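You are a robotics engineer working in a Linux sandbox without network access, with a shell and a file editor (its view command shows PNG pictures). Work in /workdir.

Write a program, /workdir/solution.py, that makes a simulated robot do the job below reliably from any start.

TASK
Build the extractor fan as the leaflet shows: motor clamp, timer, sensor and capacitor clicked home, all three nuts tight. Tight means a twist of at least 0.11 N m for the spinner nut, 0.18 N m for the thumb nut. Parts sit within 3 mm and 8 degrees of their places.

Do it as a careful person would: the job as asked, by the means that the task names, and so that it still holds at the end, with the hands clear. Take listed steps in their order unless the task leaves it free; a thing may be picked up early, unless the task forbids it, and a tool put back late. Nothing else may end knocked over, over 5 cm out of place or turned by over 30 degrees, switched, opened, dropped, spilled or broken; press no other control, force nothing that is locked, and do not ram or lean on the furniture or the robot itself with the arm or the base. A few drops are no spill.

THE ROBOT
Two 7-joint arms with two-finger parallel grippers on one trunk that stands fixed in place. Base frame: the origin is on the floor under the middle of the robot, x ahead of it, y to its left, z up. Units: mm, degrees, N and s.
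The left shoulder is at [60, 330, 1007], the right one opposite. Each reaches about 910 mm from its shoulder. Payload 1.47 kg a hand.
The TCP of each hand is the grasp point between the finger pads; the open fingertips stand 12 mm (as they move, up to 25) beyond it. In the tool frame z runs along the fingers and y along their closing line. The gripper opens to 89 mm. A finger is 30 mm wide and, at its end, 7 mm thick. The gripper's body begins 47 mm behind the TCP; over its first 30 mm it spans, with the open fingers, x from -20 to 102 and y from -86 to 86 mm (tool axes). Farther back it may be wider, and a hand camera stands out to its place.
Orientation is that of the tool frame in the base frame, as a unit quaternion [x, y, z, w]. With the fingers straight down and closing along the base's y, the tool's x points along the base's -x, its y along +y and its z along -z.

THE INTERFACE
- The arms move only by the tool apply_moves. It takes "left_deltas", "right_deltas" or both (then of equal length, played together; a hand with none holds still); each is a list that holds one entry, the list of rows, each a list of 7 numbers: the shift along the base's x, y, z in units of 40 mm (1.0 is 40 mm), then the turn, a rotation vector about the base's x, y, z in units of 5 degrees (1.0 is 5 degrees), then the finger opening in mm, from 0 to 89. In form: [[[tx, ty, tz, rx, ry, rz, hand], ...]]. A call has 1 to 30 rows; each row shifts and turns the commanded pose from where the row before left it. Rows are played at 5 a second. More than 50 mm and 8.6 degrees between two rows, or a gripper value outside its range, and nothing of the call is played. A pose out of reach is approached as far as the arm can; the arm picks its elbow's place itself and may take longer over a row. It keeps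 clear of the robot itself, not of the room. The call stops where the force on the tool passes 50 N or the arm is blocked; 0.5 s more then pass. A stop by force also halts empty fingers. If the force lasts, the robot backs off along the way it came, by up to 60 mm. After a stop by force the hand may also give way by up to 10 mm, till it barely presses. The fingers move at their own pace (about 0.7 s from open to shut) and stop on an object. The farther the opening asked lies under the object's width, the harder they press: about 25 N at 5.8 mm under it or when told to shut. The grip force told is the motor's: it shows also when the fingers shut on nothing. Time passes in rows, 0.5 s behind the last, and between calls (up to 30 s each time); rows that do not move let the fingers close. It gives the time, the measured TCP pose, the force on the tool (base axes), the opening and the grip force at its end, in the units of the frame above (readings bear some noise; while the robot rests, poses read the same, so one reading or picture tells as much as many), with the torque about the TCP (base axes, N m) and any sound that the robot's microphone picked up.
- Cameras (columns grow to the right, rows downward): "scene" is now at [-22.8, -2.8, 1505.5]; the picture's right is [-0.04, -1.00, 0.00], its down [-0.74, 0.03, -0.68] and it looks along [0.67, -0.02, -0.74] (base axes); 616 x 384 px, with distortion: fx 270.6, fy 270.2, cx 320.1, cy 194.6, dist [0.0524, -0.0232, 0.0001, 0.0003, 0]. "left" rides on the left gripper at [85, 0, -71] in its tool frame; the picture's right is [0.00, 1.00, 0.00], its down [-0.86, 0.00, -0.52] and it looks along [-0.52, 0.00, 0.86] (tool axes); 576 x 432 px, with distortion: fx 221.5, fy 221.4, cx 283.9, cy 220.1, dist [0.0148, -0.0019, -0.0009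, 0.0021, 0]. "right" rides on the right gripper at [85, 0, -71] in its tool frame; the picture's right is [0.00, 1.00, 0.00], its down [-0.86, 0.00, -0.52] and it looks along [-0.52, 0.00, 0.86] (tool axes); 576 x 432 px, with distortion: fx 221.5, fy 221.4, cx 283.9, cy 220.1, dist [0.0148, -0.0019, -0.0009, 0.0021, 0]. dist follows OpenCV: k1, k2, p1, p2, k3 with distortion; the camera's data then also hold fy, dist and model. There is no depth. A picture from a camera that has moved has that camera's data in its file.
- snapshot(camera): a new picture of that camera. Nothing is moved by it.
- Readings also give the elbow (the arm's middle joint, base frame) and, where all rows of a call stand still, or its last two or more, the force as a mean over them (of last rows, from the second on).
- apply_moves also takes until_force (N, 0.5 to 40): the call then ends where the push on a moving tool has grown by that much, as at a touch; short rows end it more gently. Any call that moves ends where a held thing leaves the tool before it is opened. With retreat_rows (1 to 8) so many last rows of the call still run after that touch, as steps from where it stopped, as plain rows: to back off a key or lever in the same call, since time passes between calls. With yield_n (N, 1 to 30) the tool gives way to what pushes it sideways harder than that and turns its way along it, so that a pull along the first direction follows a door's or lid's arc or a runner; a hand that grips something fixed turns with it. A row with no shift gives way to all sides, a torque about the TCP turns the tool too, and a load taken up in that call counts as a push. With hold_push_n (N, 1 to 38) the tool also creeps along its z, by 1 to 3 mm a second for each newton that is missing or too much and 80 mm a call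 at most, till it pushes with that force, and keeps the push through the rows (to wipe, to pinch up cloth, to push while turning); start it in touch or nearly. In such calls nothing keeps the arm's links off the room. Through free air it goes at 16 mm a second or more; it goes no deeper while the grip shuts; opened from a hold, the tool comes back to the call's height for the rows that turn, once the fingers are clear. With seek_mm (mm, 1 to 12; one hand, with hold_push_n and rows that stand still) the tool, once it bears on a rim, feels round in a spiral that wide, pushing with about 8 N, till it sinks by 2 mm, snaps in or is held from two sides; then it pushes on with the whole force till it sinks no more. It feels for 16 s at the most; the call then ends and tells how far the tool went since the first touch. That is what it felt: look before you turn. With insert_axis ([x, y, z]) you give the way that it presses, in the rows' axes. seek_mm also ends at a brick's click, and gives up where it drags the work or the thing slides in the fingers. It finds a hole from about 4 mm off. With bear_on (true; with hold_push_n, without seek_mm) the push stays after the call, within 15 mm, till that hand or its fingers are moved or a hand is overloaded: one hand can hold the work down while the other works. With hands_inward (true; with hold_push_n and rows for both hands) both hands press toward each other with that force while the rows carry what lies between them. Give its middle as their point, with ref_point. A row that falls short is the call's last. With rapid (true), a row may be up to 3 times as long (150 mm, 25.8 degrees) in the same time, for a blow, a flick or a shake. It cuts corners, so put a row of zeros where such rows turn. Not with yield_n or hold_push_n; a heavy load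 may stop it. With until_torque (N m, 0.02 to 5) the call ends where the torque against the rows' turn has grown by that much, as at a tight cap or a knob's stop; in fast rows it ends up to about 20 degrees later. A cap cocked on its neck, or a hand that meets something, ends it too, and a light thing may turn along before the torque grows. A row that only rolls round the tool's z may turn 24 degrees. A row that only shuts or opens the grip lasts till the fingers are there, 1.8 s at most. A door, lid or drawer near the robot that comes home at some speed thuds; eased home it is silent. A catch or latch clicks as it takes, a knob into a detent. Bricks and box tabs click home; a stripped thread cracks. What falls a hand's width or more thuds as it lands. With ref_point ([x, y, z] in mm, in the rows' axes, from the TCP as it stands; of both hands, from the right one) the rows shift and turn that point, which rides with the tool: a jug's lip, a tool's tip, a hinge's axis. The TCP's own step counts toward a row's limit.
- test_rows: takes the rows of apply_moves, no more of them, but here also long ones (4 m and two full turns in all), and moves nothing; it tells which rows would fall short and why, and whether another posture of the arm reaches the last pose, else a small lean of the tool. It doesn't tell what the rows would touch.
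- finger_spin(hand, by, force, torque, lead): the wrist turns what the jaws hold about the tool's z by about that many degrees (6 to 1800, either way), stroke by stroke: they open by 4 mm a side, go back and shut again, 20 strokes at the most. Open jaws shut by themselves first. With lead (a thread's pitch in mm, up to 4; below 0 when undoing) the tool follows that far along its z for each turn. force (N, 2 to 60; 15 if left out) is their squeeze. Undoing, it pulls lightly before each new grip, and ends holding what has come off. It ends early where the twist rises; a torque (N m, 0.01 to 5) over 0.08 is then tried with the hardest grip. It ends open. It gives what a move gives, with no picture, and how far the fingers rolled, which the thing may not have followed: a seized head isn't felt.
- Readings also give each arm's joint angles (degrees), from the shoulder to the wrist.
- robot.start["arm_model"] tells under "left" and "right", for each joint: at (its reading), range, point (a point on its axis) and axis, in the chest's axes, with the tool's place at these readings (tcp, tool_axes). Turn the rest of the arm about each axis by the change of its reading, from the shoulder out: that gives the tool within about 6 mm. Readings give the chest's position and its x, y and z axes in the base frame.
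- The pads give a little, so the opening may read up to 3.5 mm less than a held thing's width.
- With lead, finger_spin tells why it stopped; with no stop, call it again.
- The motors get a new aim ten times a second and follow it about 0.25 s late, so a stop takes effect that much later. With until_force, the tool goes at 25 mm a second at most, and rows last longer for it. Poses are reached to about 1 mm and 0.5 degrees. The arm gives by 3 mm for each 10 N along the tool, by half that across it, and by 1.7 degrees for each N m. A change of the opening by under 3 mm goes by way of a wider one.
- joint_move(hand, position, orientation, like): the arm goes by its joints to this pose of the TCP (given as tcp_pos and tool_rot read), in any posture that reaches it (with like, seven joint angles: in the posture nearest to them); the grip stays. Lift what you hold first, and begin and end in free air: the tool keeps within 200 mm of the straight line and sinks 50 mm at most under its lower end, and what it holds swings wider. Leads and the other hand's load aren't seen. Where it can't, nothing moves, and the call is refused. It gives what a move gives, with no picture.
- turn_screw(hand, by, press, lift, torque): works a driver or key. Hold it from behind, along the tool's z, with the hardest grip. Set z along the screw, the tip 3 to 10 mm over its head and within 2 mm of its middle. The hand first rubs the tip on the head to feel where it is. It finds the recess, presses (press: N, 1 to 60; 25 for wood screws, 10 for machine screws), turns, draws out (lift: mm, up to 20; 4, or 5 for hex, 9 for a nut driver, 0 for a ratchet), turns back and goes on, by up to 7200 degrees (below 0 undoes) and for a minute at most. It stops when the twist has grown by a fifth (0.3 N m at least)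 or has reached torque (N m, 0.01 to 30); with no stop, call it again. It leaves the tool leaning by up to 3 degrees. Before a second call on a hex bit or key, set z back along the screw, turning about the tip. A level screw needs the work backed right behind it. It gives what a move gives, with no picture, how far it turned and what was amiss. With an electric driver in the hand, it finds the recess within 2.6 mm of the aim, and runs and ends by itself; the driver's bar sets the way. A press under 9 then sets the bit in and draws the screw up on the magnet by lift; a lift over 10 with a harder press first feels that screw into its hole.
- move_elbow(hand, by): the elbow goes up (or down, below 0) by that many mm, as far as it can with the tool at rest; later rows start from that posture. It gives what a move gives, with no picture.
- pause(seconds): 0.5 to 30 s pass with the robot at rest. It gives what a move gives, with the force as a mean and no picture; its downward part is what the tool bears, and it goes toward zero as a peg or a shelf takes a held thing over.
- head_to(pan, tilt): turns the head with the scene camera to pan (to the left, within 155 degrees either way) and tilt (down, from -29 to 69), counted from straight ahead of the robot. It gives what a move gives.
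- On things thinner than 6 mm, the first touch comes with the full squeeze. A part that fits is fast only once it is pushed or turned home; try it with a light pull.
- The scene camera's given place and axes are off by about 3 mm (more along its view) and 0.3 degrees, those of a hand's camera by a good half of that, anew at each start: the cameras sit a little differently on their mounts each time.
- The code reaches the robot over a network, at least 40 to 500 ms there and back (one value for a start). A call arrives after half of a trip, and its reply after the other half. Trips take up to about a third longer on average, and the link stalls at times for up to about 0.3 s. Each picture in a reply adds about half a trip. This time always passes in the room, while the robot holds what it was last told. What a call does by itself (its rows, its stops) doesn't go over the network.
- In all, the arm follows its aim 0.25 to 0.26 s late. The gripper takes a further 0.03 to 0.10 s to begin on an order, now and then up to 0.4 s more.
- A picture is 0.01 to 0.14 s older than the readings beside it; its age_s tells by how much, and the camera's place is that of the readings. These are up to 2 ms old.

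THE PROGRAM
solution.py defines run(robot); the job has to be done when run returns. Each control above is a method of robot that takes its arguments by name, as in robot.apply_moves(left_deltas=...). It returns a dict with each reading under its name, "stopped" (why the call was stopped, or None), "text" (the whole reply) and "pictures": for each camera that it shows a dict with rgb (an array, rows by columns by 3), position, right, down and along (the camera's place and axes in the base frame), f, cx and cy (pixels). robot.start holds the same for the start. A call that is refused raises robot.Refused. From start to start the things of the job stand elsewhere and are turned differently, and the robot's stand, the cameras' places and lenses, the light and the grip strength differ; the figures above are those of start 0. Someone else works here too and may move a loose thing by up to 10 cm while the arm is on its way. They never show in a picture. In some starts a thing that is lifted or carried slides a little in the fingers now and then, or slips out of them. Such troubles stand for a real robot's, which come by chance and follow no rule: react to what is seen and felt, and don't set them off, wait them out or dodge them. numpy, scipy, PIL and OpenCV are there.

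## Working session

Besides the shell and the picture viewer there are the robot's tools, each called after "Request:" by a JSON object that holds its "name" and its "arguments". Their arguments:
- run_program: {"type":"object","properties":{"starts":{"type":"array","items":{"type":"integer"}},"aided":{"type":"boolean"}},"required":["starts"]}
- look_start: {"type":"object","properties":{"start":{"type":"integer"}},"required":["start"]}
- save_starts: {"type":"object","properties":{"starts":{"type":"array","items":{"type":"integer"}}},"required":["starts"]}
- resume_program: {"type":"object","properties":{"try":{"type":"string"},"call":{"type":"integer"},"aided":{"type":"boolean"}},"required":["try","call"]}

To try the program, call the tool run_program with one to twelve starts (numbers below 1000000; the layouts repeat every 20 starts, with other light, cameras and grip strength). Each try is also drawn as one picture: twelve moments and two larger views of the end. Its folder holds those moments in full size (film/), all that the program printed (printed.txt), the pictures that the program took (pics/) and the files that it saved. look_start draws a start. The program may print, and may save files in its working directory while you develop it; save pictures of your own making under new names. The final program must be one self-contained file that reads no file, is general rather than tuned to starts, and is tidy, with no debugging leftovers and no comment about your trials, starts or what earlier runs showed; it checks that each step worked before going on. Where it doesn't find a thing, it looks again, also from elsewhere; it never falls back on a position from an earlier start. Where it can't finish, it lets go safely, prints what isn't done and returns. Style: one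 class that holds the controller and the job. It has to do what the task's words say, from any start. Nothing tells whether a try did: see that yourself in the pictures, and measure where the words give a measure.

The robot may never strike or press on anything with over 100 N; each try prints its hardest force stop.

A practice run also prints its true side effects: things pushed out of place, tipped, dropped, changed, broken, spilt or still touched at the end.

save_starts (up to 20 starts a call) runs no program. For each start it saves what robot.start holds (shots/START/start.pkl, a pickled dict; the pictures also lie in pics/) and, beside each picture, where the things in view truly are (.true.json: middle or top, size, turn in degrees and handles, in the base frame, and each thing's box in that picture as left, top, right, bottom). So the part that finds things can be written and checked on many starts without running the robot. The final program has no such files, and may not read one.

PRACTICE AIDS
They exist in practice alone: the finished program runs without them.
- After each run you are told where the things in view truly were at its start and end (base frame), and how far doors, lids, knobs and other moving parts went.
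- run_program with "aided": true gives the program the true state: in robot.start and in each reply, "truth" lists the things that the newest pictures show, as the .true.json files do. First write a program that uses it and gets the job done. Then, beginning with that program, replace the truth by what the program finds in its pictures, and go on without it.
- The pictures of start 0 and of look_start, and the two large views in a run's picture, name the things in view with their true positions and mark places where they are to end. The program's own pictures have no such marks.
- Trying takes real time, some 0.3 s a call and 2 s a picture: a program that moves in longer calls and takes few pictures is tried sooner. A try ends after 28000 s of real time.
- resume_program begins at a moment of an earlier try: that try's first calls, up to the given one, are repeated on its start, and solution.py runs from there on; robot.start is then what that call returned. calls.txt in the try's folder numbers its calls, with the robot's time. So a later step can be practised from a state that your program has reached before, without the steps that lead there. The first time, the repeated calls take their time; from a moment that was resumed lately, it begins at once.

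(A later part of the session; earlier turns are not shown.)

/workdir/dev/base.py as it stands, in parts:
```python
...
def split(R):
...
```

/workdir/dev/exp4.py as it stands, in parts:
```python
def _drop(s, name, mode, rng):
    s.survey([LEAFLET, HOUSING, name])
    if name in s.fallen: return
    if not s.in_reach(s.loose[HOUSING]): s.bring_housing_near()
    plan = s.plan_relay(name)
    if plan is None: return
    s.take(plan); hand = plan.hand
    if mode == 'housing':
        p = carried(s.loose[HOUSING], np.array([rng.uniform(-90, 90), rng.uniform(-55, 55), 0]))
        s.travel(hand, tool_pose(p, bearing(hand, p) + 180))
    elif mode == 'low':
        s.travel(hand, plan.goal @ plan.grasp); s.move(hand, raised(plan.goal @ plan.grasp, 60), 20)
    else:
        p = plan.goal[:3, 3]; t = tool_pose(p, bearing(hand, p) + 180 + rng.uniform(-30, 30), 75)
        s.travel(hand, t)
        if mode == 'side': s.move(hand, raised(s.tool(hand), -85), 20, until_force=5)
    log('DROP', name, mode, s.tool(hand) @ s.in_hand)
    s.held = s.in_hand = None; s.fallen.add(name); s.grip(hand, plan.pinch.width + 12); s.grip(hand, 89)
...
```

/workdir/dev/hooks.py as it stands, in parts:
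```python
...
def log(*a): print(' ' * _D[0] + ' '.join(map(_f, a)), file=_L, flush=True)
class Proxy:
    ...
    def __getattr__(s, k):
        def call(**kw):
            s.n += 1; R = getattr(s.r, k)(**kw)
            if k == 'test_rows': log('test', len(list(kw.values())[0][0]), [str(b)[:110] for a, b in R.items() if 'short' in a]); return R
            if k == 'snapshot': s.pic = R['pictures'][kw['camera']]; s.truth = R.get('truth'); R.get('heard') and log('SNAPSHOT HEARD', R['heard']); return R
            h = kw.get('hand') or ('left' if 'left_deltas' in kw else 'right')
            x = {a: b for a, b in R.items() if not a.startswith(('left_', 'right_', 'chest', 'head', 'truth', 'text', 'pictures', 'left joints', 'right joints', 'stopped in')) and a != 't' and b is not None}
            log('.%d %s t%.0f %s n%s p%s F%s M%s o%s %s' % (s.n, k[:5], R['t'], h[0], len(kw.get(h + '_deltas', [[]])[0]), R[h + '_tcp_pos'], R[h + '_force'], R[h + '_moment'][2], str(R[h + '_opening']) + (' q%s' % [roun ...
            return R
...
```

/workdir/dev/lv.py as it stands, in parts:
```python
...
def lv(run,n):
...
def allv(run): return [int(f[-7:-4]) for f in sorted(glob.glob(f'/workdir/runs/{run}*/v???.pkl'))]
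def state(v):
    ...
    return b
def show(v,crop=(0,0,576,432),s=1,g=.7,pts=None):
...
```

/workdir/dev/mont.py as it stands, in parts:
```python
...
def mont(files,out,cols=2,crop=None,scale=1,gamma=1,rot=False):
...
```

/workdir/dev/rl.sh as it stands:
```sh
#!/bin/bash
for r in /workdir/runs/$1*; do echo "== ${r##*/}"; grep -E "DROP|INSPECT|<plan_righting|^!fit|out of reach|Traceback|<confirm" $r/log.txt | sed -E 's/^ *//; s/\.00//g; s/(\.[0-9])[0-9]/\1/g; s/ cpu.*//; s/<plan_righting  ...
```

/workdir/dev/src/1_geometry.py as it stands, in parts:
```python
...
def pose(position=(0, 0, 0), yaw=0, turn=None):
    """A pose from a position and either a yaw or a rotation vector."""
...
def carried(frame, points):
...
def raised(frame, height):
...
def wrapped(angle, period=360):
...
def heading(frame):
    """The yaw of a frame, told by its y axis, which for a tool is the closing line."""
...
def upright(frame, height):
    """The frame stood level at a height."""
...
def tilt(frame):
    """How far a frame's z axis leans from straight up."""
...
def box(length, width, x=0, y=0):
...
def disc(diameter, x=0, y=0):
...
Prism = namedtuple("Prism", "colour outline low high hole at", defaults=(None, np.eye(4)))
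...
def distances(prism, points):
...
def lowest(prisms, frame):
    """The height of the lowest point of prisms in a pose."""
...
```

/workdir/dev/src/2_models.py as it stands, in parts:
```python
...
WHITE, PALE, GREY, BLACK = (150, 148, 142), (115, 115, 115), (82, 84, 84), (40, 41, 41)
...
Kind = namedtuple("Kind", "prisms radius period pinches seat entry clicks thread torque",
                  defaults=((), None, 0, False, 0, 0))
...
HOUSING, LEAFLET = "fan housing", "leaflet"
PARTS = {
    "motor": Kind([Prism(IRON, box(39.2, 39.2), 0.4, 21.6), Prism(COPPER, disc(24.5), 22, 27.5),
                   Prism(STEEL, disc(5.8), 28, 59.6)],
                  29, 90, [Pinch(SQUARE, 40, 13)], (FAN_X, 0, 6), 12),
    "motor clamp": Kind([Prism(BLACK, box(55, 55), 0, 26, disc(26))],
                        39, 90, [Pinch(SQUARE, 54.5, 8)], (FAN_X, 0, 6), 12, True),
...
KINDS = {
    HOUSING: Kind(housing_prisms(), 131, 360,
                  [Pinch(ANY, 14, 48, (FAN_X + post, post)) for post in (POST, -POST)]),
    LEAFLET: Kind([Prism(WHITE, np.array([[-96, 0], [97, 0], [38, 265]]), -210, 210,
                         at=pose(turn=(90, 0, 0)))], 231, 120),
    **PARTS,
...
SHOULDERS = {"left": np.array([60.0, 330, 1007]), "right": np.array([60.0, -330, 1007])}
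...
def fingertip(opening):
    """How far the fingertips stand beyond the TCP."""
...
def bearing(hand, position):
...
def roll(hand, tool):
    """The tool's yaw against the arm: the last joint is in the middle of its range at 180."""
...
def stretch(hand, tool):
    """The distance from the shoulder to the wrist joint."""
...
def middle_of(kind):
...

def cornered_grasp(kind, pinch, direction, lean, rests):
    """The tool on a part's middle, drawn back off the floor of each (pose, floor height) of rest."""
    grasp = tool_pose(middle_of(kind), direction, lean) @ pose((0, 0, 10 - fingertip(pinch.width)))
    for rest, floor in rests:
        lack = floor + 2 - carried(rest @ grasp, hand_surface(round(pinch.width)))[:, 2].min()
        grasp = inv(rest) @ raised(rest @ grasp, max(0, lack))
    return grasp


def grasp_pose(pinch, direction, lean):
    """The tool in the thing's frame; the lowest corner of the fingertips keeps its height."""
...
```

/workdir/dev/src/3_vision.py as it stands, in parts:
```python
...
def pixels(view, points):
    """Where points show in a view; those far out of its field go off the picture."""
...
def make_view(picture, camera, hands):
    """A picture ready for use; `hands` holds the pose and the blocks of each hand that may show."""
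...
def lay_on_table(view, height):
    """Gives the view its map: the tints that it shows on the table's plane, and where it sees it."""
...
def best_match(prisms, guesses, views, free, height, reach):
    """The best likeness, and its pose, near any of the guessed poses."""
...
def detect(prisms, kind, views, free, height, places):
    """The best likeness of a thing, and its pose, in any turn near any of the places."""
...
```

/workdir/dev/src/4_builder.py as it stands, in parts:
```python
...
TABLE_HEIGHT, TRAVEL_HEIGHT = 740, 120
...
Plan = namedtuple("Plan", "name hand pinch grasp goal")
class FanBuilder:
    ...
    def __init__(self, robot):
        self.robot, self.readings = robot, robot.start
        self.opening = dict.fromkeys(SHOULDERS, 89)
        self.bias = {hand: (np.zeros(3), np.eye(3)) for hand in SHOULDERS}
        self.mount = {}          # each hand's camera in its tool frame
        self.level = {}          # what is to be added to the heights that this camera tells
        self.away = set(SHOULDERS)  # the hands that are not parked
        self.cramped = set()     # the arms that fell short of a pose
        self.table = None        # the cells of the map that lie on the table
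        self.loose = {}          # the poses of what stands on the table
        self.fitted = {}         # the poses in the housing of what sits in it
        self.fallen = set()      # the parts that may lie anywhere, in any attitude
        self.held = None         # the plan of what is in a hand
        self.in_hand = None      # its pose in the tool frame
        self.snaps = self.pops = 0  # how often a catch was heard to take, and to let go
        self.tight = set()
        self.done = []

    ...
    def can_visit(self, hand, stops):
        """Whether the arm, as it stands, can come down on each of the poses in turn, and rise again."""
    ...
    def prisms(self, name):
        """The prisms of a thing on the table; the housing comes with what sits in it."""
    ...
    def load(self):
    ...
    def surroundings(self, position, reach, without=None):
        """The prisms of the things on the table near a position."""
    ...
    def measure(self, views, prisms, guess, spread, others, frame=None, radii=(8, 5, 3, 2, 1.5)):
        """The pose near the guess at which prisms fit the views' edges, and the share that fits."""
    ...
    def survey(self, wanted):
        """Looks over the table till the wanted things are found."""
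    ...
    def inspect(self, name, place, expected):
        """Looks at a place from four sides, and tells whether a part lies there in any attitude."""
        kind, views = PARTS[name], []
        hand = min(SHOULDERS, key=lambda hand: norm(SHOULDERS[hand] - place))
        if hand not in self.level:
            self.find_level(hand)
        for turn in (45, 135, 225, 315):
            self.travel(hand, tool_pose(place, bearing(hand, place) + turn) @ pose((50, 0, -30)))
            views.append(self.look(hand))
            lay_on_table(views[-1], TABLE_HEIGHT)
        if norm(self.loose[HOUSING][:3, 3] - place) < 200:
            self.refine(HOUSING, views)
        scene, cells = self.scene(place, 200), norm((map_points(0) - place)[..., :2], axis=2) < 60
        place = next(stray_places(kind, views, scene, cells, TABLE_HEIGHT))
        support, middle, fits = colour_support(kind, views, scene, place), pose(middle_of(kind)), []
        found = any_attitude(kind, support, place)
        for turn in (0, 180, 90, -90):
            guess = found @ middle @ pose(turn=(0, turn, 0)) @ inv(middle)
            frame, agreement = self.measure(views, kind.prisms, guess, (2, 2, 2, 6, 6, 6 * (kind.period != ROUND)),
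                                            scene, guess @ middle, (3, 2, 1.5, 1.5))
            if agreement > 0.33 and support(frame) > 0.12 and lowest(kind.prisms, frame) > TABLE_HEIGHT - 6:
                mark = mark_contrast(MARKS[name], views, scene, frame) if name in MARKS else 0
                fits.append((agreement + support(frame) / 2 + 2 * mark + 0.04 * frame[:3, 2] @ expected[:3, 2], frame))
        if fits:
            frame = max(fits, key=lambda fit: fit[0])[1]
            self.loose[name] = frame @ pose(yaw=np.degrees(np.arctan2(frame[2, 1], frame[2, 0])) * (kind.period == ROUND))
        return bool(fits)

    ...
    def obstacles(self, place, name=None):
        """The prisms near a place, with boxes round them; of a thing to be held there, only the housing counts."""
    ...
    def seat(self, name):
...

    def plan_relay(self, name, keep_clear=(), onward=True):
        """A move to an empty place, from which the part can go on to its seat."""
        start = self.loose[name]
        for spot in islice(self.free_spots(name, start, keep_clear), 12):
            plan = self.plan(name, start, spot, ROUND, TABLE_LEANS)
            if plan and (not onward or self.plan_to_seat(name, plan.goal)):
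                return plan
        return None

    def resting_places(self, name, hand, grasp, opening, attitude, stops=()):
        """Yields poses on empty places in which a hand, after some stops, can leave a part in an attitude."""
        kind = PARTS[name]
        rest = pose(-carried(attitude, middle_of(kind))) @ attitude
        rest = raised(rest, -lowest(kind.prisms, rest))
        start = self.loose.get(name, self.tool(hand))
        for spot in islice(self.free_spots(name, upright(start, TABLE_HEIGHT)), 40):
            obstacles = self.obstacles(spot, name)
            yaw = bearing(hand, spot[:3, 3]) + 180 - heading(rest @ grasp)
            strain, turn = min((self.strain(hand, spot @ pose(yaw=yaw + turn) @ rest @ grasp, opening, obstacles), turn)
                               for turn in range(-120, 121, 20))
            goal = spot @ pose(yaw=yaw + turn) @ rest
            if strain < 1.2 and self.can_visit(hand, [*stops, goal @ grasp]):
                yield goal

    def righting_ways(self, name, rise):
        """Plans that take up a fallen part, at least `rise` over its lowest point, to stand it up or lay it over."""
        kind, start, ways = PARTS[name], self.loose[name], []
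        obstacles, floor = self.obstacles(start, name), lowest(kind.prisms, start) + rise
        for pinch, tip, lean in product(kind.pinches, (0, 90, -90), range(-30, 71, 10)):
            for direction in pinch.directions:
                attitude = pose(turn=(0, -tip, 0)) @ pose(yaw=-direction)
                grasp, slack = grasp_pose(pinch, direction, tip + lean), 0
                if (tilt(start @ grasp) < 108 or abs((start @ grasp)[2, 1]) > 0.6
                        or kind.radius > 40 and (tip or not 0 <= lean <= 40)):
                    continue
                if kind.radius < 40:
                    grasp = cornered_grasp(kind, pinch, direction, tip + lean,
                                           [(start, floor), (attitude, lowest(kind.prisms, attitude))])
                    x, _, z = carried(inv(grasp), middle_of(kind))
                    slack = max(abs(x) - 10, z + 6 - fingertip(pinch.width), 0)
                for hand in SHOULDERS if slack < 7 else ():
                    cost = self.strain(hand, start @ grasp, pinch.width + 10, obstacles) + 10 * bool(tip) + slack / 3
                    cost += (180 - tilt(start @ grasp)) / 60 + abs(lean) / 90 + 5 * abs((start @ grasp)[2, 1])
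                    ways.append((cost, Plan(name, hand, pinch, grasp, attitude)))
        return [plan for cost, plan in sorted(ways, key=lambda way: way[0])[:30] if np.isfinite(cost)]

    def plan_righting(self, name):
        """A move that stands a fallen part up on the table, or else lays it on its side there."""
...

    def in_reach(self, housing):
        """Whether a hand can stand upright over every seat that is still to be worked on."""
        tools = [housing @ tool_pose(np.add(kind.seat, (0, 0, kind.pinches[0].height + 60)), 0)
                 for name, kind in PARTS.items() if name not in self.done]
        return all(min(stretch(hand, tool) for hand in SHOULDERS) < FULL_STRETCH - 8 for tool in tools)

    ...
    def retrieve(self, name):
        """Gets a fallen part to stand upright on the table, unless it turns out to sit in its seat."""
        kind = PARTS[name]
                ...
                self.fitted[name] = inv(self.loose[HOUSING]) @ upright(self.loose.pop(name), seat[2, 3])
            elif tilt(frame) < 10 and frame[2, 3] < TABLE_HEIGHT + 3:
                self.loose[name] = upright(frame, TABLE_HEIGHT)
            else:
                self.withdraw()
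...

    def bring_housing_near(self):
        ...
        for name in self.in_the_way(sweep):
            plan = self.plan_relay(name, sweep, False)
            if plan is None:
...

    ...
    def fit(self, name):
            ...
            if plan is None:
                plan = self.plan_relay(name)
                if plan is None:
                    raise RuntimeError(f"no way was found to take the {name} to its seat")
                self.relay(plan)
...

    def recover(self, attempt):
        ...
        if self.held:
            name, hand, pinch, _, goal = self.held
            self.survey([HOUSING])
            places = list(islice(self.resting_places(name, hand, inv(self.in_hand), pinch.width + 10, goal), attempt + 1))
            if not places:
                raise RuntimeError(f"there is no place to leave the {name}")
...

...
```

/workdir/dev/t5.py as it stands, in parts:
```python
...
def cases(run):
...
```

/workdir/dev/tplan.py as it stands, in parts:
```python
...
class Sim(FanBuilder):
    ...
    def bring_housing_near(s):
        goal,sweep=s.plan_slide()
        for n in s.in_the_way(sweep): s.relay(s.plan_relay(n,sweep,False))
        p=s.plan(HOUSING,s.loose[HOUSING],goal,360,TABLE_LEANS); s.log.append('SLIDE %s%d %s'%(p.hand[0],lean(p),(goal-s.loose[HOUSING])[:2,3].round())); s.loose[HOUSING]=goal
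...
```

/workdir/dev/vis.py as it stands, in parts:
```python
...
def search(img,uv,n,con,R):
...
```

```bash
cd /workdir/dev; ./rl.sh 020_start6[269] 150 | uniq | head -40;  ./rl.sh 020_start7 150 | uniq | head -30; tail -n 3 /workdir/runs/020_start61/log.txt | cut -c1-200;  tail -n 3 /workdir/runs/020_start73/log.txt | cut -c1-200; cat > t6.py <<'E'
exec(open('/workdir/dev/t5.py').read().split("def support")[0])
ims=[]
for run,last in [('020_start62',130),('018_start62',138)]:
    for name,place,ns,l in cases(run):
        if ns[-1]!=last: continue
        for n in ns:
            v=lv(run,n); t=[t for t in v.d['truth'] if t['name']=='motor clamp'][0]; x,y=pixels(v,np.array([t['centre']]))[0].round().astype(int)
            ims.append(show(v,(x-45,y-45,x+45,y+45),4,.5))
mont(ims,'/workdir/dev/t.png',4)
E
python3 t6.py
```

```text
== 020_start62
DROP motor side <496.2 178.1 792.5 y-35.0 t74.6>
INSPECT motor True 43 [489.8, 188.1, 759.5] 89.7 true [[[478 202 760] 129 90]]
P(motor right w40 g<-0.0 13.1 25.1 y90.0 t110.0> -> <470.0 200.0 739.6 y122.3 t0.0>)
INSPECT motor True 70 [471.3, 201.5, 749.9] 0.7 true [[[471 200 770] -147 0]]
DROP motor clamp side <527.6 141.6 800.8 y47.4 t75.1>
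INSPECT motor clamp True 130 [471.4, 83.2, 751.9] 0.6 true [[[472 82 753] -43 180]]
!fit ('the motor clamp does not go into its seat')
== 020_start66
DROP timer side <590.1 -269.4 790.1 y14.9 t75.1>
INSPECT timer True 92 [533.9, -268.1, 757.5] 89.8 true [[[533 -268 757] -78 90]]
P(timer right w26 g<11.4 0.0 31.9 y180.0 t150.0> -> <570.0 -280.0 739.4 y-54.4 t0.0>)
INSPECT timer True 117 [570.3, -279.0, 757.5] 0.5 true [[[569 -279 758] -55 0]]
!fit ('the sensor slipped out of the fingers')
INSPECT sensor True 164 [593.4, -353.4, 757.8] 0.3 true [[[593 -354 758] 175 0]]
DROP capacitor side <594.1 -382.6 785.4 y-2.1 t75.1>
INSPECT capacitor False 214 true [[[104 -175 57] 64 90]]
INSPECT capacitor False 223 true []
INSPECT capacitor False 237 true [[[104 -175 57] 64 90]]
INSPECT capacitor False 246 true [[[104 -175 57] 64 90]]
INSPECT capacitor False 262 true [[[104 -175 57] 64 90]]
INSPECT capacitor False 272 true [[[104 -175 57] 64 90]]
== 020_start69
DROP motor clamp side <558.4 206.1 802.1 y-76.4 t74.5>
INSPECT motor clamp True 64 [492.4, 180.7, 753.0] 1.5 true [[[491 180 753] 23 180]]
!fit ('the motor clamp does not go into its seat')
INSPECT motor clamp True 196 [567.8, -560.3, 753.6] 1.3 true [[[569 -561 753] -24 180]]
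!fit ('the motor clamp does not go into its seat')
== 020_start72
DROP motor clamp side <560.9 120.1 800.7 y1.0 t74.9>
INSPECT motor clamp True 61 [494.9, 118.4, 753.5] 0.5 true [[[496 117 753] -179 180]]
!fit ('the motor clamp does not go into its seat')
== 020_start73
DROP timer side <592.2 -183.6 800.8 y-5.3 t75.0>
INSPECT timer True 83 [494.2, -172.7, 757.5] 179.6 true [[[495 -172 758] -8 180]]
P(timer right w26 g<-8.7 -0.0 3.7 y180.0 t20.0> -> <540.4 -194.8 756.4 y57.0 t90.0>)
INSPECT timer True 108 [549.7, -180.3, 756.9] 91.5 true [[[550 -179 757] -123 90]]
P(timer right w26 g<14.2 0.0 25.7 y-0.0 t110.0> -> <550.0 -180.0 739.4 y-123.0 t0.0>)
INSPECT timer True 133 [549.7, -180.5, 757.0] 0.6 true [[[550 -180 758] -123 0]]
DROP capacitor side <572.3 -149.3 784.4 y5.9 t75.0>
INSPECT capacitor True 200 [572.4, -170.5, 750.6] 92.2 true [[[573 -170 751] 96 90]]
P(capacitor right w22 g<16.2 -0.0 32.4 y180.0 t150.0> -> <530.0 -160.0 739.6 y-0.1 t0.0>)
INSPECT capacitor True 224 [529.1, -160.6, 760.2] 0.2 true [[[530 -160 760] 169 0]]
INSPECT impeller True 387 [664.2, -81.8, 750.6] 0.1 true [[[665 -81 751] 70 0]]
DROP spinner nut side <648.1 15.6 811.5 y-6.8 t76.2>
INSPECT spinner nut True 440 [581.2, 31.7, 750.1] 43.1 true [[[582 31 748] 77 0]]
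P(spinner nut left w25.5 g<22.1 0.0 21.5 y180.0 t110.0> -> <636.8 16.3 752.8 y-28.5 t90.0>)
INSPECT spinner nut True 464 [638.2, 16.8, 748.8] 3.4 true [[[639 16 748] 44 0]]
DROP grille low <669.1 -240.1 797.5 y74.9 t0.5>
INSPECT grille True 532 [670.0, -241.1, 741.1] 0.3 true [[[671 -240 751] 71 0]]
   .567 apply t1360 l n2 p[609.2, 37.8, 886.5] F[0.6, -1.2, -0.7] M-0.01 o21.5 
   look v568 left bias [1.27, 1.44, 0.25]
    hold -0.00 <591.0 49.5 870.7 y152.2 t90.0> [[[608.00 38.00 871.00] -117.00 89 [856.00 887.00]]]
    INSPECT grille True 532 [670.01, -241.1, 741.13] 0.39 true [[[671.00 -240.00 751.00] 71.00 0]] cpu 25.19
   <inspect True
 >take Plan(grille right w29.7 g<0.0 -0.0 31.7 y105.0 t180.0> -> <502.1 -18.8 816.0 y100.4 t0.0>)
```

View /workdir/dev/t.png

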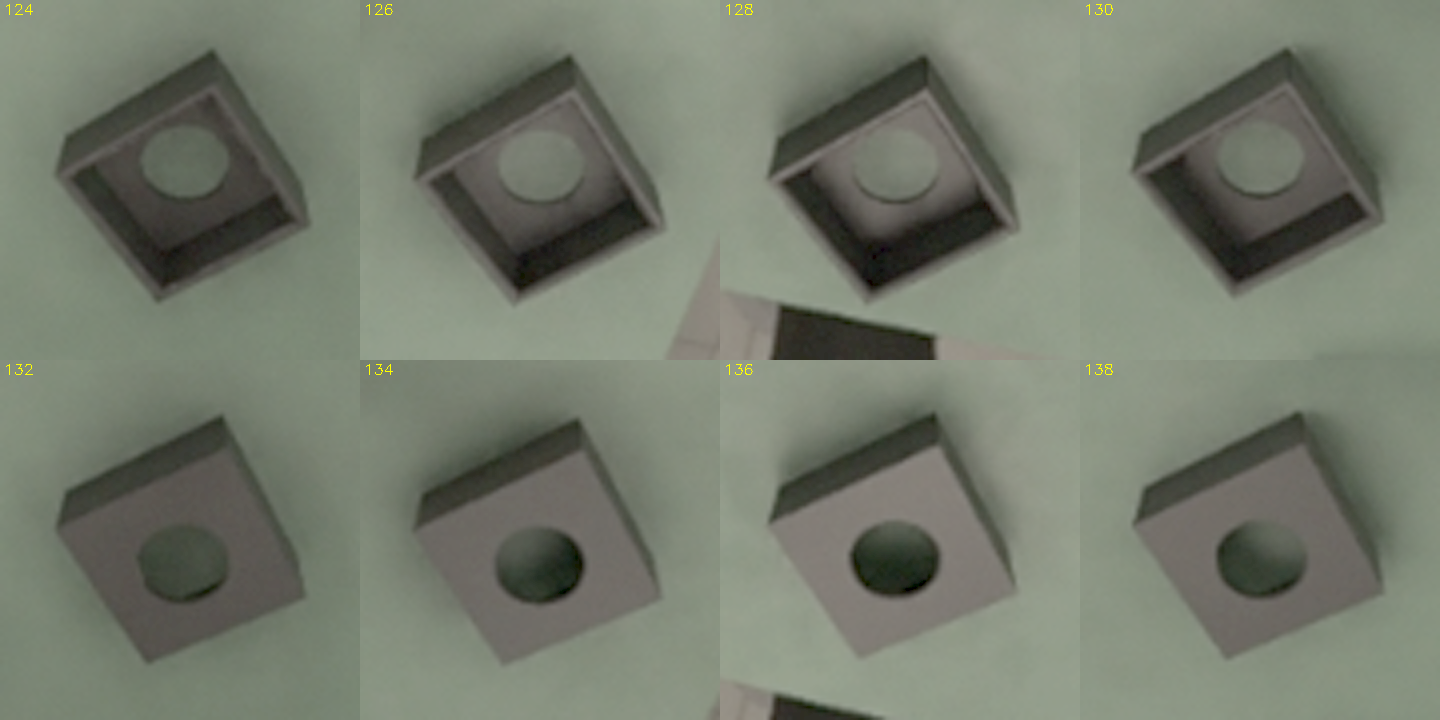

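```bash
cd /workdir/dev; ls -la --time-style=full-iso /workdir/runs/020_start*/log.txt | cut -c24-; ls /workdir/runs/020_start61 | grep -v pkl; cat /workdir/runs/020_start61/printed.txt 2>/dev/null | tail -3; dmesg 2>/dev/null | tail -3; cat /sys/fs/cgroup/memory.events 2>/dev/null; free -m | head -2
python3 - <<'E'
p='src/2_models.py'; s=open(p).read()
def rep(a,b):
    global s
    assert s.count(a)==1,(s.count(a),a)
    s=s.replace(a,b)
rep('''Kind([Prism(BLACK, box(55, 55), 0, 26, disc(26))],''','''Kind([Prism(BLACK, box(55, 55), 0, 26, box(49, 49)), Prism(BLACK, box(50, 50), 24, 26, disc(26))],''')
open(p,'w').write(s)
p='src/4_builder.py'; s=open(p).read()
rep('''        """Yields poses on empty places in which a hand, after some stops, can leave a part in an attitude."""''',
'''        """Yields poses on empty places in which a hand, after some stops, can leave a part in an attitude.

        A part is never laid with its top towards the shoulder, as it could not be stood up from there.
        """''')
rep('''            obstacles = self.obstacles(spot, name)
            yaw = bearing(hand, spot[:3, 3]) + 180 - heading(rest @ grasp)
            strain, turn = min((self.strain(hand, spot @ pose(yaw=yaw + turn) @ rest @ grasp, opening, obstacles), turn)
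                               for turn in range(-120, 121, 20))
            goal = spot @ pose(yaw=yaw + turn) @ rest
            if strain < 1.2 and self.can_visit(hand, [*stops, goal @ grasp]):
                yield goal
''','''            obstacles, outward = self.obstacles(spot, name), spot @ pose(yaw=bearing(hand, spot[:3, 3]))
            turned = [pose(yaw=turn - heading(rest @ grasp)) @ rest for turn in range(60, 301, 20)]
            strain, goal = min(((self.strain(hand, outward @ frame @ grasp, opening, obstacles), outward @ frame)
                                for frame in turned if frame[0, 2] > -0.3), key=lambda pair: pair[0])
            if strain < 1.2 and self.can_visit(hand, [*stops, goal @ grasp]):
                yield goal
''')
rep('''        for turn in (0, 180, 90, -90):
            guess = found @ middle @ pose(turn=(0, turn, 0)) @ inv(middle)
            frame, agreement''','''        guesses = [found @ middle @ pose(turn=(0, turn, 0)) @ inv(middle) for turn in (0, 180, 90, -90)]
        guesses += [upright(found @ middle, TABLE_HEIGHT + middle[2, 3]) @ pose(turn=(0, turn, 0)) @ inv(middle)
                    for turn in (0, 180)]
        for guess in guesses:
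            frame, agreement''')
open(p,'w').write(s)
E
cat > t5b.py <<'E'
exec(open('/workdir/dev/t5.py').read().split("def support")[0])
def go(run,last):
    for name,place,ns,l in cases(run):
        if ns[-1]!=last: continue
        vs=[lv(run,n) for n in ns]; b=state(vs[-1]); b.loose.pop(name,None); b.fallen={name}; it=iter(vs)
        b.level={'left':0,'right':0}; b.travel=lambda *a:0; b.look=lambda h:next(it); b.can_visit=lambda *a:True
        M=b.measure; ms=[]
        def m(*a,**k):
            r=M(*a,**k); ms.append('%.2f/t%.0f'%(r[1],tilt(r[0]))); return r
        b.measure=m
        r=b.inspect(name,place,np.eye(4)); out=''
        if r:
            F=b.loose[name]; out='%s t%.0f'%(carried(F,middle_of(PARTS[name])).round(),tilt(F)); t0=time.time()
            try: P=b.plan_righting(name); out+=' %s tool t%.0f -> %s t%.0f tool t%.0f'%(P.hand,tilt(F@P.grasp),P.goal[:3,3].round(),tilt(P.goal),tilt(P.goal@P.grasp))
            except RuntimeError as e: out+=str(e)
        print(run[-2:],name,r,out,ms[-6:],l.split('true')[1].split('cpu')[0].replace('.00',''))
for a in sys.argv[1:]: go(a.split(':')[0],int(a.split(':')[1]))
E
python3 t5b.py 020_start62:130 020_start69:64 020_start72:61 018_start62:116 018_start62:138 020_start73:440 020_start73:464 020_start61:203 020_start73:387 020_start73:532
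```

```text
t 70540 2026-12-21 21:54:29.844215656 +0000 /workdir/runs/020_start61/log.txt
t 59130 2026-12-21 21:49:28.976205286 +0000 /workdir/runs/020_start62/log.txt
t 35809 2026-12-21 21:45:57.948198013 +0000 /workdir/runs/020_start66/log.txt
t 50780 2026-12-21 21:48:06.356202439 +0000 /workdir/runs/020_start69/log.txt
t 35113 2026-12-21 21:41:33.188188889 +0000 /workdir/runs/020_start72/log.txt
t 68612 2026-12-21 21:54:44.908216175 +0000 /workdir/runs/020_start73/log.txt
log.txt
pics
printed.txt
solution.py
the capacitor could not be stood up
the capacitor could not be stood up
               total        used        free      shared  buff/cache   available
Mem:            3987         366        3328          13         522        3620
62 motor clamp True [471.  83. 752.] t180 right tool t160 -> [501. 111. 768.] t90 tool t110 ['0.90/t180', '0.72/t0', '0.25/t89', '0.21/t92', '0.72/t0', '0.91/t180']  [[[472 82 753] -43 180]] 
69 motor clamp True [492. 181. 753.] t179 left tool t159 -> [517. 203. 768.] t90 tool t110 ['0.86/t179', '0.62/t1', '0.30/t92', '0.24/t87', '0.61/t1', '0.85/t179']  [[[491 180 753] 23 180]] 
72 motor clamp True [495. 118. 754.] t180 left tool t160 -> [518. 125. 768.] t90 tool t110 ['0.92/t180', '0.70/t1', '0.32/t91', '0.31/t89', '0.70/t1', '0.92/t180']  [[[496 117 753] -179 180]] 
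62 motor clamp True [561. -99. 770.] t26 left tool t166 -> [510. 120. 740.] t0 tool t140 ['0.67/t26', '0.59/t155', '0.23/t67', '0.21/t113', '0.16/t6', '0.16/t176']  [[[561 -99 769] -60 25]] 
62 motor clamp True [488. 102. 752.] t1 right tool t179 -> [510. 120. 740.] t0 tool t180 ['0.68/t1', '0.70/t179', '0.21/t93', '0.18/t85', '0.67/t1', '0.69/t179']  [[[488 101 753] -45 0]] 
73 spinner nut True [581.  32. 748.] t2no way was found to take up the fallen spinner nut ['0.48/t137', '0.44/t43', '0.40/t122', '0.39/t58', '0.69/t2', '0.69/t177']  [[[582 31 748] 77 0]] 
73 spinner nut True [638.  17. 749.] t2 left tool t178 -> [630.  20. 740.] t0 tool t180 ['0.57/t90', '0.53/t93', '0.88/t177', '0.85/t3', '0.90/t2', '0.92/t178']  [[[639 16 748] 44 0]] 
61 capacitor True [612.  38. 750.] t91 left tool t179 -> [593.  49. 751.] t90 tool t180 ['0.74/t91', '0.83/t91', '0.19/t71', '0.25/t110', '0.12/t6', '0.11/t178']  [[[611 36 751] -117 90]] 
73 impeller True [664. -82. 751.] t0 right tool t180 -> [ 530. -200.  740.] t0 tool t180 ['0.78/t0', '0.72/t180', '0.31/t89', '0.31/t84', '0.77/t0', '0.73/t180']  [[[665 -81 751] 70 0]] 
73 grille True [ 670. -241.  741.] t0 right tool t180 -> [ 670. -240.  740.] t0 tool t180 ['0.37/t179', '0.40/t0', '0.22/t95', '0.22/t85', '0.42/t0', '0.39/t180']  [[[671 -240 751] 71 0]] 
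```

```bash
cd /workdir/dev; cat > t7.py <<'E'
exec(open('/workdir/dev/t5b.py').read().split("def go")[0])
def prep(run,last):
    for name,place,ns,l in cases(run):
        if ns[-1]!=last: continue
        vs=[lv(run,n) for n in ns]; b=state(vs[-1]); b.loose.pop(name,None); b.fallen={name}; it=iter(vs)
        b.level={'left':0,'right':0}; b.travel=lambda *a:0; b.look=lambda h:next(it); b.can_visit=lambda *a:True
        b.inspect(name,place,np.eye(4)); return b,name
b,name=prep('020_start61',203); F=b.loose[name]; print(F.round(2)); print({k:v[:2,3].round().tolist() for k,v in b.loose.items()})
for P in b.righting_ways(name,0)[:8]: print(P.hand,tilt(P.goal).round(),tilt(F@P.grasp).round(),roll(P.hand,F@P.grasp).round(),tilt(P.goal@P.grasp).round())
P=b.plan_righting(name); print(P.goal.round(2))
b,name=prep('020_start73',440); F=b.loose[name]; print({k:v[:2,3].round().tolist() for k,v in b.loose.items()}, min(distances(p,F[None,:3,3]+(0,0,8))[0] for p in b.prisms(HOUSING)))
E
python3 t7.py
```

```text
[[ 1.0000e-02 -4.6000e-01  8.9000e-01  5.9435e+02]
 [-1.0000e-02 -8.9000e-01 -4.6000e-01  4.6670e+01]
 [ 1.0000e+00  0.0000e+00 -1.0000e-02  7.5039e+02]
 [ 0.0000e+00  0.0000e+00  0.0000e+00  1.0000e+00]]
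{'leaflet': [940.0, -158.0], 'fan housing': [655.0, -155.0], 'grille': [689.0, -428.0], 'duct ring': [554.0, 194.0], 'impeller': [502.0, 13.0], 'spinner nut': [443.0, 114.0], 'first thumb nut': [522.0, -343.0], 'second thumb nut': [496.0, -609.0], 'capacitor': [594.0, 47.0]}
left 90.0 179.0 180.0 180.0
right 90.0 179.0 119.0 180.0
left 90.0 171.0 180.0 170.0
left 90.0 169.0 180.0 170.0
right 90.0 179.0 299.0 180.0
right 90.0 171.0 119.0 170.0
right 90.0 171.0 299.0 170.0
right 90.0 169.0 119.0 170.0
[[-0.0000e+00 -4.7000e-01  8.8000e-01  5.9253e+02]
 [ 0.0000e+00 -8.8000e-01 -4.7000e-01  4.9210e+01]
 [ 1.0000e+00  0.0000e+00  0.0000e+00  7.5090e+02]
 [ 0.0000e+00  0.0000e+00  0.0000e+00  1.0000e+00]]
{'leaflet': [929.0, -55.0], 'fan housing': [496.0, 14.0], 'grille': [694.0, -249.0], 'duct ring': [666.0, 334.0], 'first thumb nut': [523.0, -388.0], 'second thumb nut': [650.0, -404.0], 'spinner nut': [581.0, 32.0]} 12.483521122313505
```

```bash
cd /workdir/dev; grep -n -m1 "no place to leave" /workdir/runs/020_start72/log.txt; awk '/!insert/{n++} n==3{print}' /workdir/runs/020_start72/log.txt | head -12 | cut -c1-220; grep -h "^ *test" /workdir/runs/020*/log.txt | sed -E 's/^ *test [0-9]+ //; s/row [0-9]+ \(row [0-9]+: //; s/short by.*//' | sort | uniq -c
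```

```text
454:!recover RuntimeError('there is no place to leave the motor clamp')
 !insert RuntimeError('the motor clamp does not go into its seat')
!fit RuntimeError('the motor clamp does not go into its seat')
 .248 apply t524 r n5 p[648.4, -137.5, 884.6] F[0.2, 0.4, -0.2] M0.02 o55.0 
!recover RuntimeError('there is no place to leave the motor clamp')
!recover RuntimeError('there is no place to leave the motor clamp')
!recover RuntimeError('there is no place to leave the motor clamp')
!recover RuntimeError('there is no place to leave the motor clamp')
!recover RuntimeError('there is no place to leave the motor clamp')
!recover RuntimeError('there is no place to leave the motor clamp')
!recover RuntimeError('there is no place to leave the motor clamp')
!recover RuntimeError('there is no place to leave the motor clamp')
!recover RuntimeError('there is no place to leave the motor clamp')
     81 []
```

```bash
cd /workdir/dev; sed -n 300,452p /workdir/runs/020_start72/log.txt | grep -E "hold|>insert|>take|>set_down|CHANGE|LOW" | sed -E 's/^ *//; s/\.00//g' | cut -c1-190 | awk 'NR<9 || NR>22' | head -24
```

```text
hold 0 <653.0 -138.1 776.8 y-82.6 t0.1> [[[652 -138 776] 98 0 [746 806]] [[653 -137 789] 97 172 [772 805]]]
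LOW motor clamp <-0.5 1.0 25.3 y90.0 t0.5> True
hold -1.78 <651.9 -139.5 777.8 y-82.6 t0.3> [[[651 -139 777] 98 3 [746 808]] [[652 -139 788] 97 172 [772 804]]]
LOW motor clamp <-0.8 -1.3 27.1 y90.1 t0.6> True
hold 1.81 <652.8 -137.0 776.1 y-82.4 t0.6> [[[652 -137 776] 98 0 [746 806]] [[653 -136 788] 98 173 [772 804]]]
LOW motor clamp <0.9 -0.0 24.7 y90.0 t1.3> True
hold 0 <651.0 -138.5 776.2 y-82.5 t1.4> [[[651 -138 776] 98 0 [746 806]] [[651 -138 788] 97 174 [772 804]]]
LOW motor clamp <-2.9 -0.4 25.4 y90.2 t0.4> True
LOW motor clamp <-0.6 1.1 27.2 y90.1 t0.3> True
hold 0 <651.1 -140.5 777.5 y-82.6 t0.3> [[[650 -139 776] 97 1 [746 807]] [[650 -140 785] 97 178 [772 799]]]
LOW motor clamp <-0.1 -1.2 27.4 y89.5 t0.4> True
hold -2.34 <649.8 -137.4 780.7 y-83.1 t0.5> [[[649 -138 777] 98 2 [746 808]] [[649 -137 786] 97 179 [773 800]]]
LOW motor clamp <2.8 -1.1 29.6 y90.2 t0.3> True
hold 0 <647.1 -140.3 780.2 y-82.4 t0.4> [[[646 -139 776] 98 1 [746 807]] [[646 -139 786] 98 179 [772 799]]]
LOW motor clamp <-2.4 -0.1 29.5 y89.9 t0.4> True
```

```bash
cd /workdir/dev; python3 - <<'E'
p='src/4_builder.py'; s=open(p).read()
def rep(a,b):
    global s
    assert s.count(a)==1,(s.count(a),a)
    s=s.replace(a,b)
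a=s.index('    def righting_ways'); b=s.index('    def in_reach')
s=s[:a]+'''    def righting_ways(self, name, start, rise=0, aside=0):
        """Plans to stand a fallen part up or lay it over, by a grasp that may be higher or off its middle."""
        kind, ways = PARTS[name], []
        obstacles, floor = self.obstacles(start, name), lowest(kind.prisms, start) + rise
        for pinch, tip, lean in product(kind.pinches, (0, 90, -90), range(-30, 71, 10)):
            for direction in pinch.directions:
                attitude = pose(turn=(0, -tip, 0)) @ pose(yaw=-direction)
                grasp, slack = grasp_pose(pinch, direction, tip + lean), 0
                if (tilt(start @ grasp) < 108 or abs((start @ grasp)[2, 1]) > 0.6
                        or kind.radius > 40 and (tip or not 0 <= lean <= 40)):
                    continue
                if kind.radius < 40:
                    grasp = cornered_grasp(kind, pinch, direction, tip + lean, aside,
                                           [(start, floor), (attitude, lowest(kind.prisms, attitude))])
                    x, _, z = carried(inv(grasp), middle_of(kind))
                    slack = max(abs(x) - 10, z + 6 - fingertip(pinch.width), 0)
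                for hand in SHOULDERS if slack < 7 else ():
                    cost = self.strain(hand, start @ grasp, pinch.width + 10, obstacles) + 10 * bool(tip) + slack / 3
                    cost += (180 - tilt(start @ grasp)) / 60 + abs(lean) / 90 + 5 * abs((start @ grasp)[2, 1])
                    ways.append((cost, Plan(name, hand, pinch, grasp, attitude)))
        return [plan for cost, plan in sorted(ways, key=lambda way: way[0])[:30] if np.isfinite(cost)]

    def plan_righting(self, name):
        """A move that stands a fallen part up on the table, or else lays it so that the next one can."""
        for rise, aside in ((0, 0), (8, 0), (0, 7), (0, -7), (16, 0)):
            for _, hand, pinch, grasp, attitude in self.righting_ways(name, self.loose[name], rise, aside):
                stops = [self.loose[name] @ grasp]
                if not self.can_visit(hand, stops):
                    continue
                for goal in self.resting_places(name, hand, grasp, pinch.width + 10, attitude, stops):
                    if tilt(goal) < 1 or any(tilt(way.goal) < 1 for way in self.righting_ways(name, goal)):
                        return Plan(name, hand, pinch, grasp, goal)
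        raise RuntimeError(f"no way was found to take up the fallen {name}")

'''+s[b:]
rep('''can leave a part in an attitude.

        A part is never laid with its top towards the shoulder, as it could not be stood up from there.
        """''','''can leave a part in an attitude."""''')
rep('''            turned = [pose(yaw=turn - heading(rest @ grasp)) @ rest for turn in range(60, 301, 20)]
            strain, goal = min(((self.strain(hand, outward @ frame @ grasp, opening, obstacles), outward @ frame)
                                for frame in turned if frame[0, 2] > -0.3), key=lambda pair: pair[0])
''','''            goals = [outward @ pose(yaw=turn - heading(rest @ grasp)) @ rest for turn in range(60, 301, 20)]
            strain, goal = min(((self.strain(hand, goal @ grasp, opening, obstacles), goal) for goal in goals),
                               key=lambda pair: pair[0])
''')
rep('''            name, hand, pinch, _, goal = self.held
            self.survey([HOUSING])
            places = list(islice(self.resting_places(name, hand, inv(self.in_hand), pinch.width + 10, goal), attempt + 1))
''','''            name, hand, pinch, grasp, goal = self.held
            self.survey([HOUSING])
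            places = list(islice(self.resting_places(name, hand, grasp, pinch.width + 10, goal), attempt + 1))
''')
rep('''            elif tilt(frame) < 10 and frame[2, 3] < TABLE_HEIGHT + 3:
                self.loose[name] = upright(frame, TABLE_HEIGHT)
''','''            elif (tilt(frame) < 10 and frame[2, 3] < TABLE_HEIGHT + 3
                  and self.plan_relay(name, upright(frame, TABLE_HEIGHT), onward=False)):
                self.loose[name] = upright(frame, TABLE_HEIGHT)
''')
rep('''    def plan_relay(self, name, keep_clear=(), onward=True):
        """A move to an empty place, from which the part can go on to its seat."""
        start = self.loose[name]
''','''    def plan_relay(self, name, start, keep_clear=(), onward=True):
        """A move to an empty place, from which the part can go on to its seat."""
''')
rep('''plan = self.plan_relay(name, sweep, False)''','''plan = self.plan_relay(name, self.loose[name], sweep, False)''')
rep('''                plan = self.plan_relay(name)
                if plan is None:
''','''                plan = self.plan_relay(name, self.loose[name])
                if plan is None:
                    self.fallen.add(name)
''')
rep("self.fallen = set()      # the parts that may lie anywhere, in any attitude","self.fallen = set()      # the parts that may lie anywhere, in any attitude, or hemmed in")
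open(p,'w').write(s)
p='src/2_models.py'; s=open(p).read()
rep("def cornered_grasp(kind, pinch, direction, lean, rests):","def cornered_grasp(kind, pinch, direction, lean, aside, rests):")
rep('''"""The tool on a part's middle, drawn''','''"""The tool at or beside a part's middle, drawn''')
rep("@ pose((0, 0, 10 - fingertip(pinch.width)))","@ pose((aside, 0, 10 - fingertip(pinch.width)))")
open(p,'w').write(s)
p='exp4.py'; s=open(p).read(); rep("s.plan_relay(name)","s.plan_relay(name, s.loose[name])"); open(p,'w').write(s)
p='tplan.py'; s=open(p).read(); rep("s.plan_relay(n,sweep,False)","s.plan_relay(n,s.loose[n],sweep,False)"); open(p,'w').write(s)
E
python3 t5b.py 020_start73:440 020_start61:203 020_start62:130 | cut -c1-130; cat > t8.py <<'E'
exec(open('/workdir/dev/lv.py').read().split("if __name__")[0])
import re
new=PARTS['motor clamp']; old=new._replace(prisms=[Prism(BLACK, box(55, 55), 0, 26, disc(26))])
for run in sorted(glob.glob('/workdir/runs/016_*')):
    L=open(run+'/log.txt').read(); r=run.split('/')[-1]
    m=re.search(r'>take Plan\(motor clamp(?:.*\n)*?.*>insert Plan\(motor clamp',L); ns=[int(x) for x in re.findall(r'look v(\d+)',m[0])][-2:]
    v=lv(r,ns[0]); out=[]
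    for k in (old,new):
        KINDS['motor clamp']=k; b=state(v); t=[t for t in v.d['truth'] if t['name']=='motor clamp'][0]
        g=pose((*(np.array(t['centre'][:2])+(2,-2)),740),t['yaw']+3)
        f,a=b.measure([v],k.prisms,g,(4,4,0,0,0,6),b.surroundings(g[:3,3],100,'motor clamp'))
        lay_on_table(v,740); sc=best_match(k.prisms,[f],[v],[v.seen],740,4)[0]
        out.append('%s y%.1f a%.2f s%.2f'%((f[:2,3]-t['centre'][:2]).round(1),wrapped(heading(f)-t['yaw']),a,sc))
    print(r[-2:],*out)
E
python3 t8.py
```

```text
73 spinner nut True [581.  32. 748.] t2 right tool t178 -> [630.  20. 740.] t0 tool t180 ['0.48/t137', '0.44/t43', '0.40/t122', '0
61 capacitor True [612.  38. 750.] t91 left tool t179 -> [593.  49. 751.] t90 tool t180 ['0.74/t91', '0.83/t91', '0.19/t71', '0.25
62 motor clamp True [471.  83. 752.] t180 right tool t160 -> [501. 111. 768.] t90 tool t110 ['0.90/t180', '0.72/t0', '0.25/t89', '
45 [-0.9 -0.6] y-0.2 a0.70 s0.82 [-0.9 -0.6] y-0.2 a0.58 s0.76
46 [0.2 0.7] y0.3 a0.70 s0.79 [0.2 0.7] y0.3 a0.61 s0.74
47 [0.9 0.1] y0.3 a0.73 s0.81 [0.9 0.1] y0.3 a0.58 s0.75
48 [ 1.2 -1.3] y0.3 a0.84 s0.80 [ 1.1 -1.3] y0.3 a0.70 s0.73
49 [ 0.6 -0.5] y0.2 a0.81 s0.81 [ 0.6 -0.5] y0.2 a0.68 s0.76
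50 [ 1.  -0.2] y0.5 a0.84 s0.80 [ 1.  -0.2] y0.4 a0.70 s0.73
51 [-0.7 -0.4] y-0.5 a0.70 s0.83 [-0.7 -0.4] y-0.4 a0.59 s0.77
52 [2.3 0.6] y0.3 a0.78 s0.82 [2.3 0.6] y0.3 a0.65 s0.78
53 [ 0.2 -1.2] y0.5 a0.71 s0.80 [ 0.2 -1.2] y0.5 a0.61 s0.74
54 [-0.9  0.8] y0.3 a0.70 s0.83 [-0.9  0.8] y0.3 a0.58 s0.79
```

```bash
cd /workdir/dev; cat > t7.py <<'E'
exec(open('/workdir/dev/t5b.py').read().split("def go")[0])
def prep(run,last):
    for name,place,ns,l in cases(run):
        if ns[-1]!=last: continue
        vs=[lv(run,n) for n in ns]; b=state(vs[-1]); b.loose.pop(name,None); b.fallen={name}; it=iter(vs)
        b.level={'left':0,'right':0}; b.travel=lambda *a:0; b.look=lambda h:next(it); b.can_visit=lambda *a:True
        b.inspect(name,place,np.eye(4)); return b,name
b,name=prep('020_start61',203); F=b.loose[name]; kind=PARTS[name]; pinch=kind.pinches[0]
G=b.plan_righting(name).goal
for start in (F,G):
  print([(P.hand,tilt(start@P.grasp).round()) for P in b.righting_ways(name,start) if tilt(P.goal)<1])
  for d,lean in ((0,70),(0,60),(0,50),(180,-30)):
    att=pose(yaw=-d); g=cornered_grasp(kind,pinch,d,lean,0,[(start,lowest(kind.prisms,start)),(att,lowest(kind.prisms,att))]); x,_,z=carried(inv(g),middle_of(kind))
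    print(d,lean,tilt(start@g).round(),'x%.1f depth%.1f'%(x,fingertip(22)-z),stretch('left',raised(start@g,35)).round(),roll('left',start@g).round(),b.strain('left',start@g,32,b.obstacles(start,name)))
E
python3 t7.py
```

```text
[]
0 70 159.0 x1.3 depth4.5 650.0 180.0 inf
0 60 149.0 x2.7 depth3.1 697.0 180.0 inf
0 50 139.0 x7.4 depth-0.3 741.0 180.0 inf
180 -30 119.0 x-8.0 depth5.5 817.0 0.0 inf
[('right', np.float64(155.0)), ('right', np.float64(147.0))]
0 70 160.0 x1.4 depth4.3 643.0 180.0 inf
0 60 150.0 x2.8 depth3.0 690.0 180.0 inf
0 50 140.0 x6.4 depth0.9 734.0 180.0 inf
180 -30 120.0 x-8.2 depth5.2 811.0 360.0 inf
```

```bash
cd /workdir/dev; python3 - <<'E'
p='src/4_builder.py'; s=open(p).read()
def rep(a,b):
    global s
    assert s.count(a)==1,(s.count(a),a)
    s=s.replace(a,b)
rep('''                    if tilt(goal) < 1 or any(tilt(way.goal) < 1 for way in self.righting_ways(name, goal)):
''','''                    beyond = pose((25, 0, 0)) @ goal
                    if tilt(goal) < 1 or any(tilt(way.goal) < 1 for way in self.righting_ways(name, beyond)):
''')
open(p,'w').write(s)
E
python3 t5b.py 020_start61:203 020_start62:130 020_start69:64 020_start72:61| cut -c1-130
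cat > t9.py <<'E'
exec(open('/workdir/dev/lv.py').read().split("if __name__")[0])
new=PARTS['motor clamp']; old=new._replace(prisms=[Prism(BLACK, box(55, 55), 0, 26, disc(26))])
for run in sorted(glob.glob('/workdir/runs/016_*')):
    r=run.split('/')[-1]; f=sorted(glob.glob(run+'/s???.pkl'))
    ns=allv(r)[:2]; vs=[lv(r,n) for n in ns]
    if f:
        d=pickle.load(open(f[0],'rb')); d['pic']['rgb']=cv2.imdecode(d['pic']['rgb'],1); sv=make_view(d['pic'],d['camera'],[]); sv.clear=d['clear']; vs=[sv]+vs
    for v in vs: lay_on_table(v,740)
    t=[t for v in vs[-2:] for t in v.d['truth'] if t['name']=='motor clamp'][0]; out=[]
    for k in (old,new): out.append('%.2f'%detect(k.prisms,k,vs,[v.seen for v in vs],740,[(*t['centre'][:2],740)])[0])
    print(r[-2:],len(vs),*out,end=' | ')
E
python3 t9.py
```

```text
61 capacitor True [612.  38. 750.] t91 left tool t179 -> [593.  49. 751.] t90 tool t180 ['0.74/t91', '0.83/t91', '0.19/t71', '0.25
62 motor clamp True [471.  83. 752.] t180 right tool t160 -> [501. 111. 768.] t90 tool t110 ['0.90/t180', '0.72/t0', '0.25/t89', '
69 motor clamp True [492. 181. 753.] t179 left tool t159 -> [537. -60. 768.] t90 tool t110 ['0.86/t179', '0.62/t1', '0.30/t92', '0
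72 motor clamp True [495. 118. 754.] t180 left tool t160 -> [518. 125. 768.] t90 tool t110 ['0.92/t180', '0.70/t1', '0.32/t91', '0
45 2 0.85 0.81 | 46 2 0.78 0.74 | 47 2 0.83 0.79 | 48 2 0.84 0.79 | 49 2 0.84 0.80 | 50 2 0.83 0.78 | 51 2 0.82 0.79 | 52 2 0.81 0.78 | 53 2 0.83 0.80 | 54 2 0.78 0.74 | 
```

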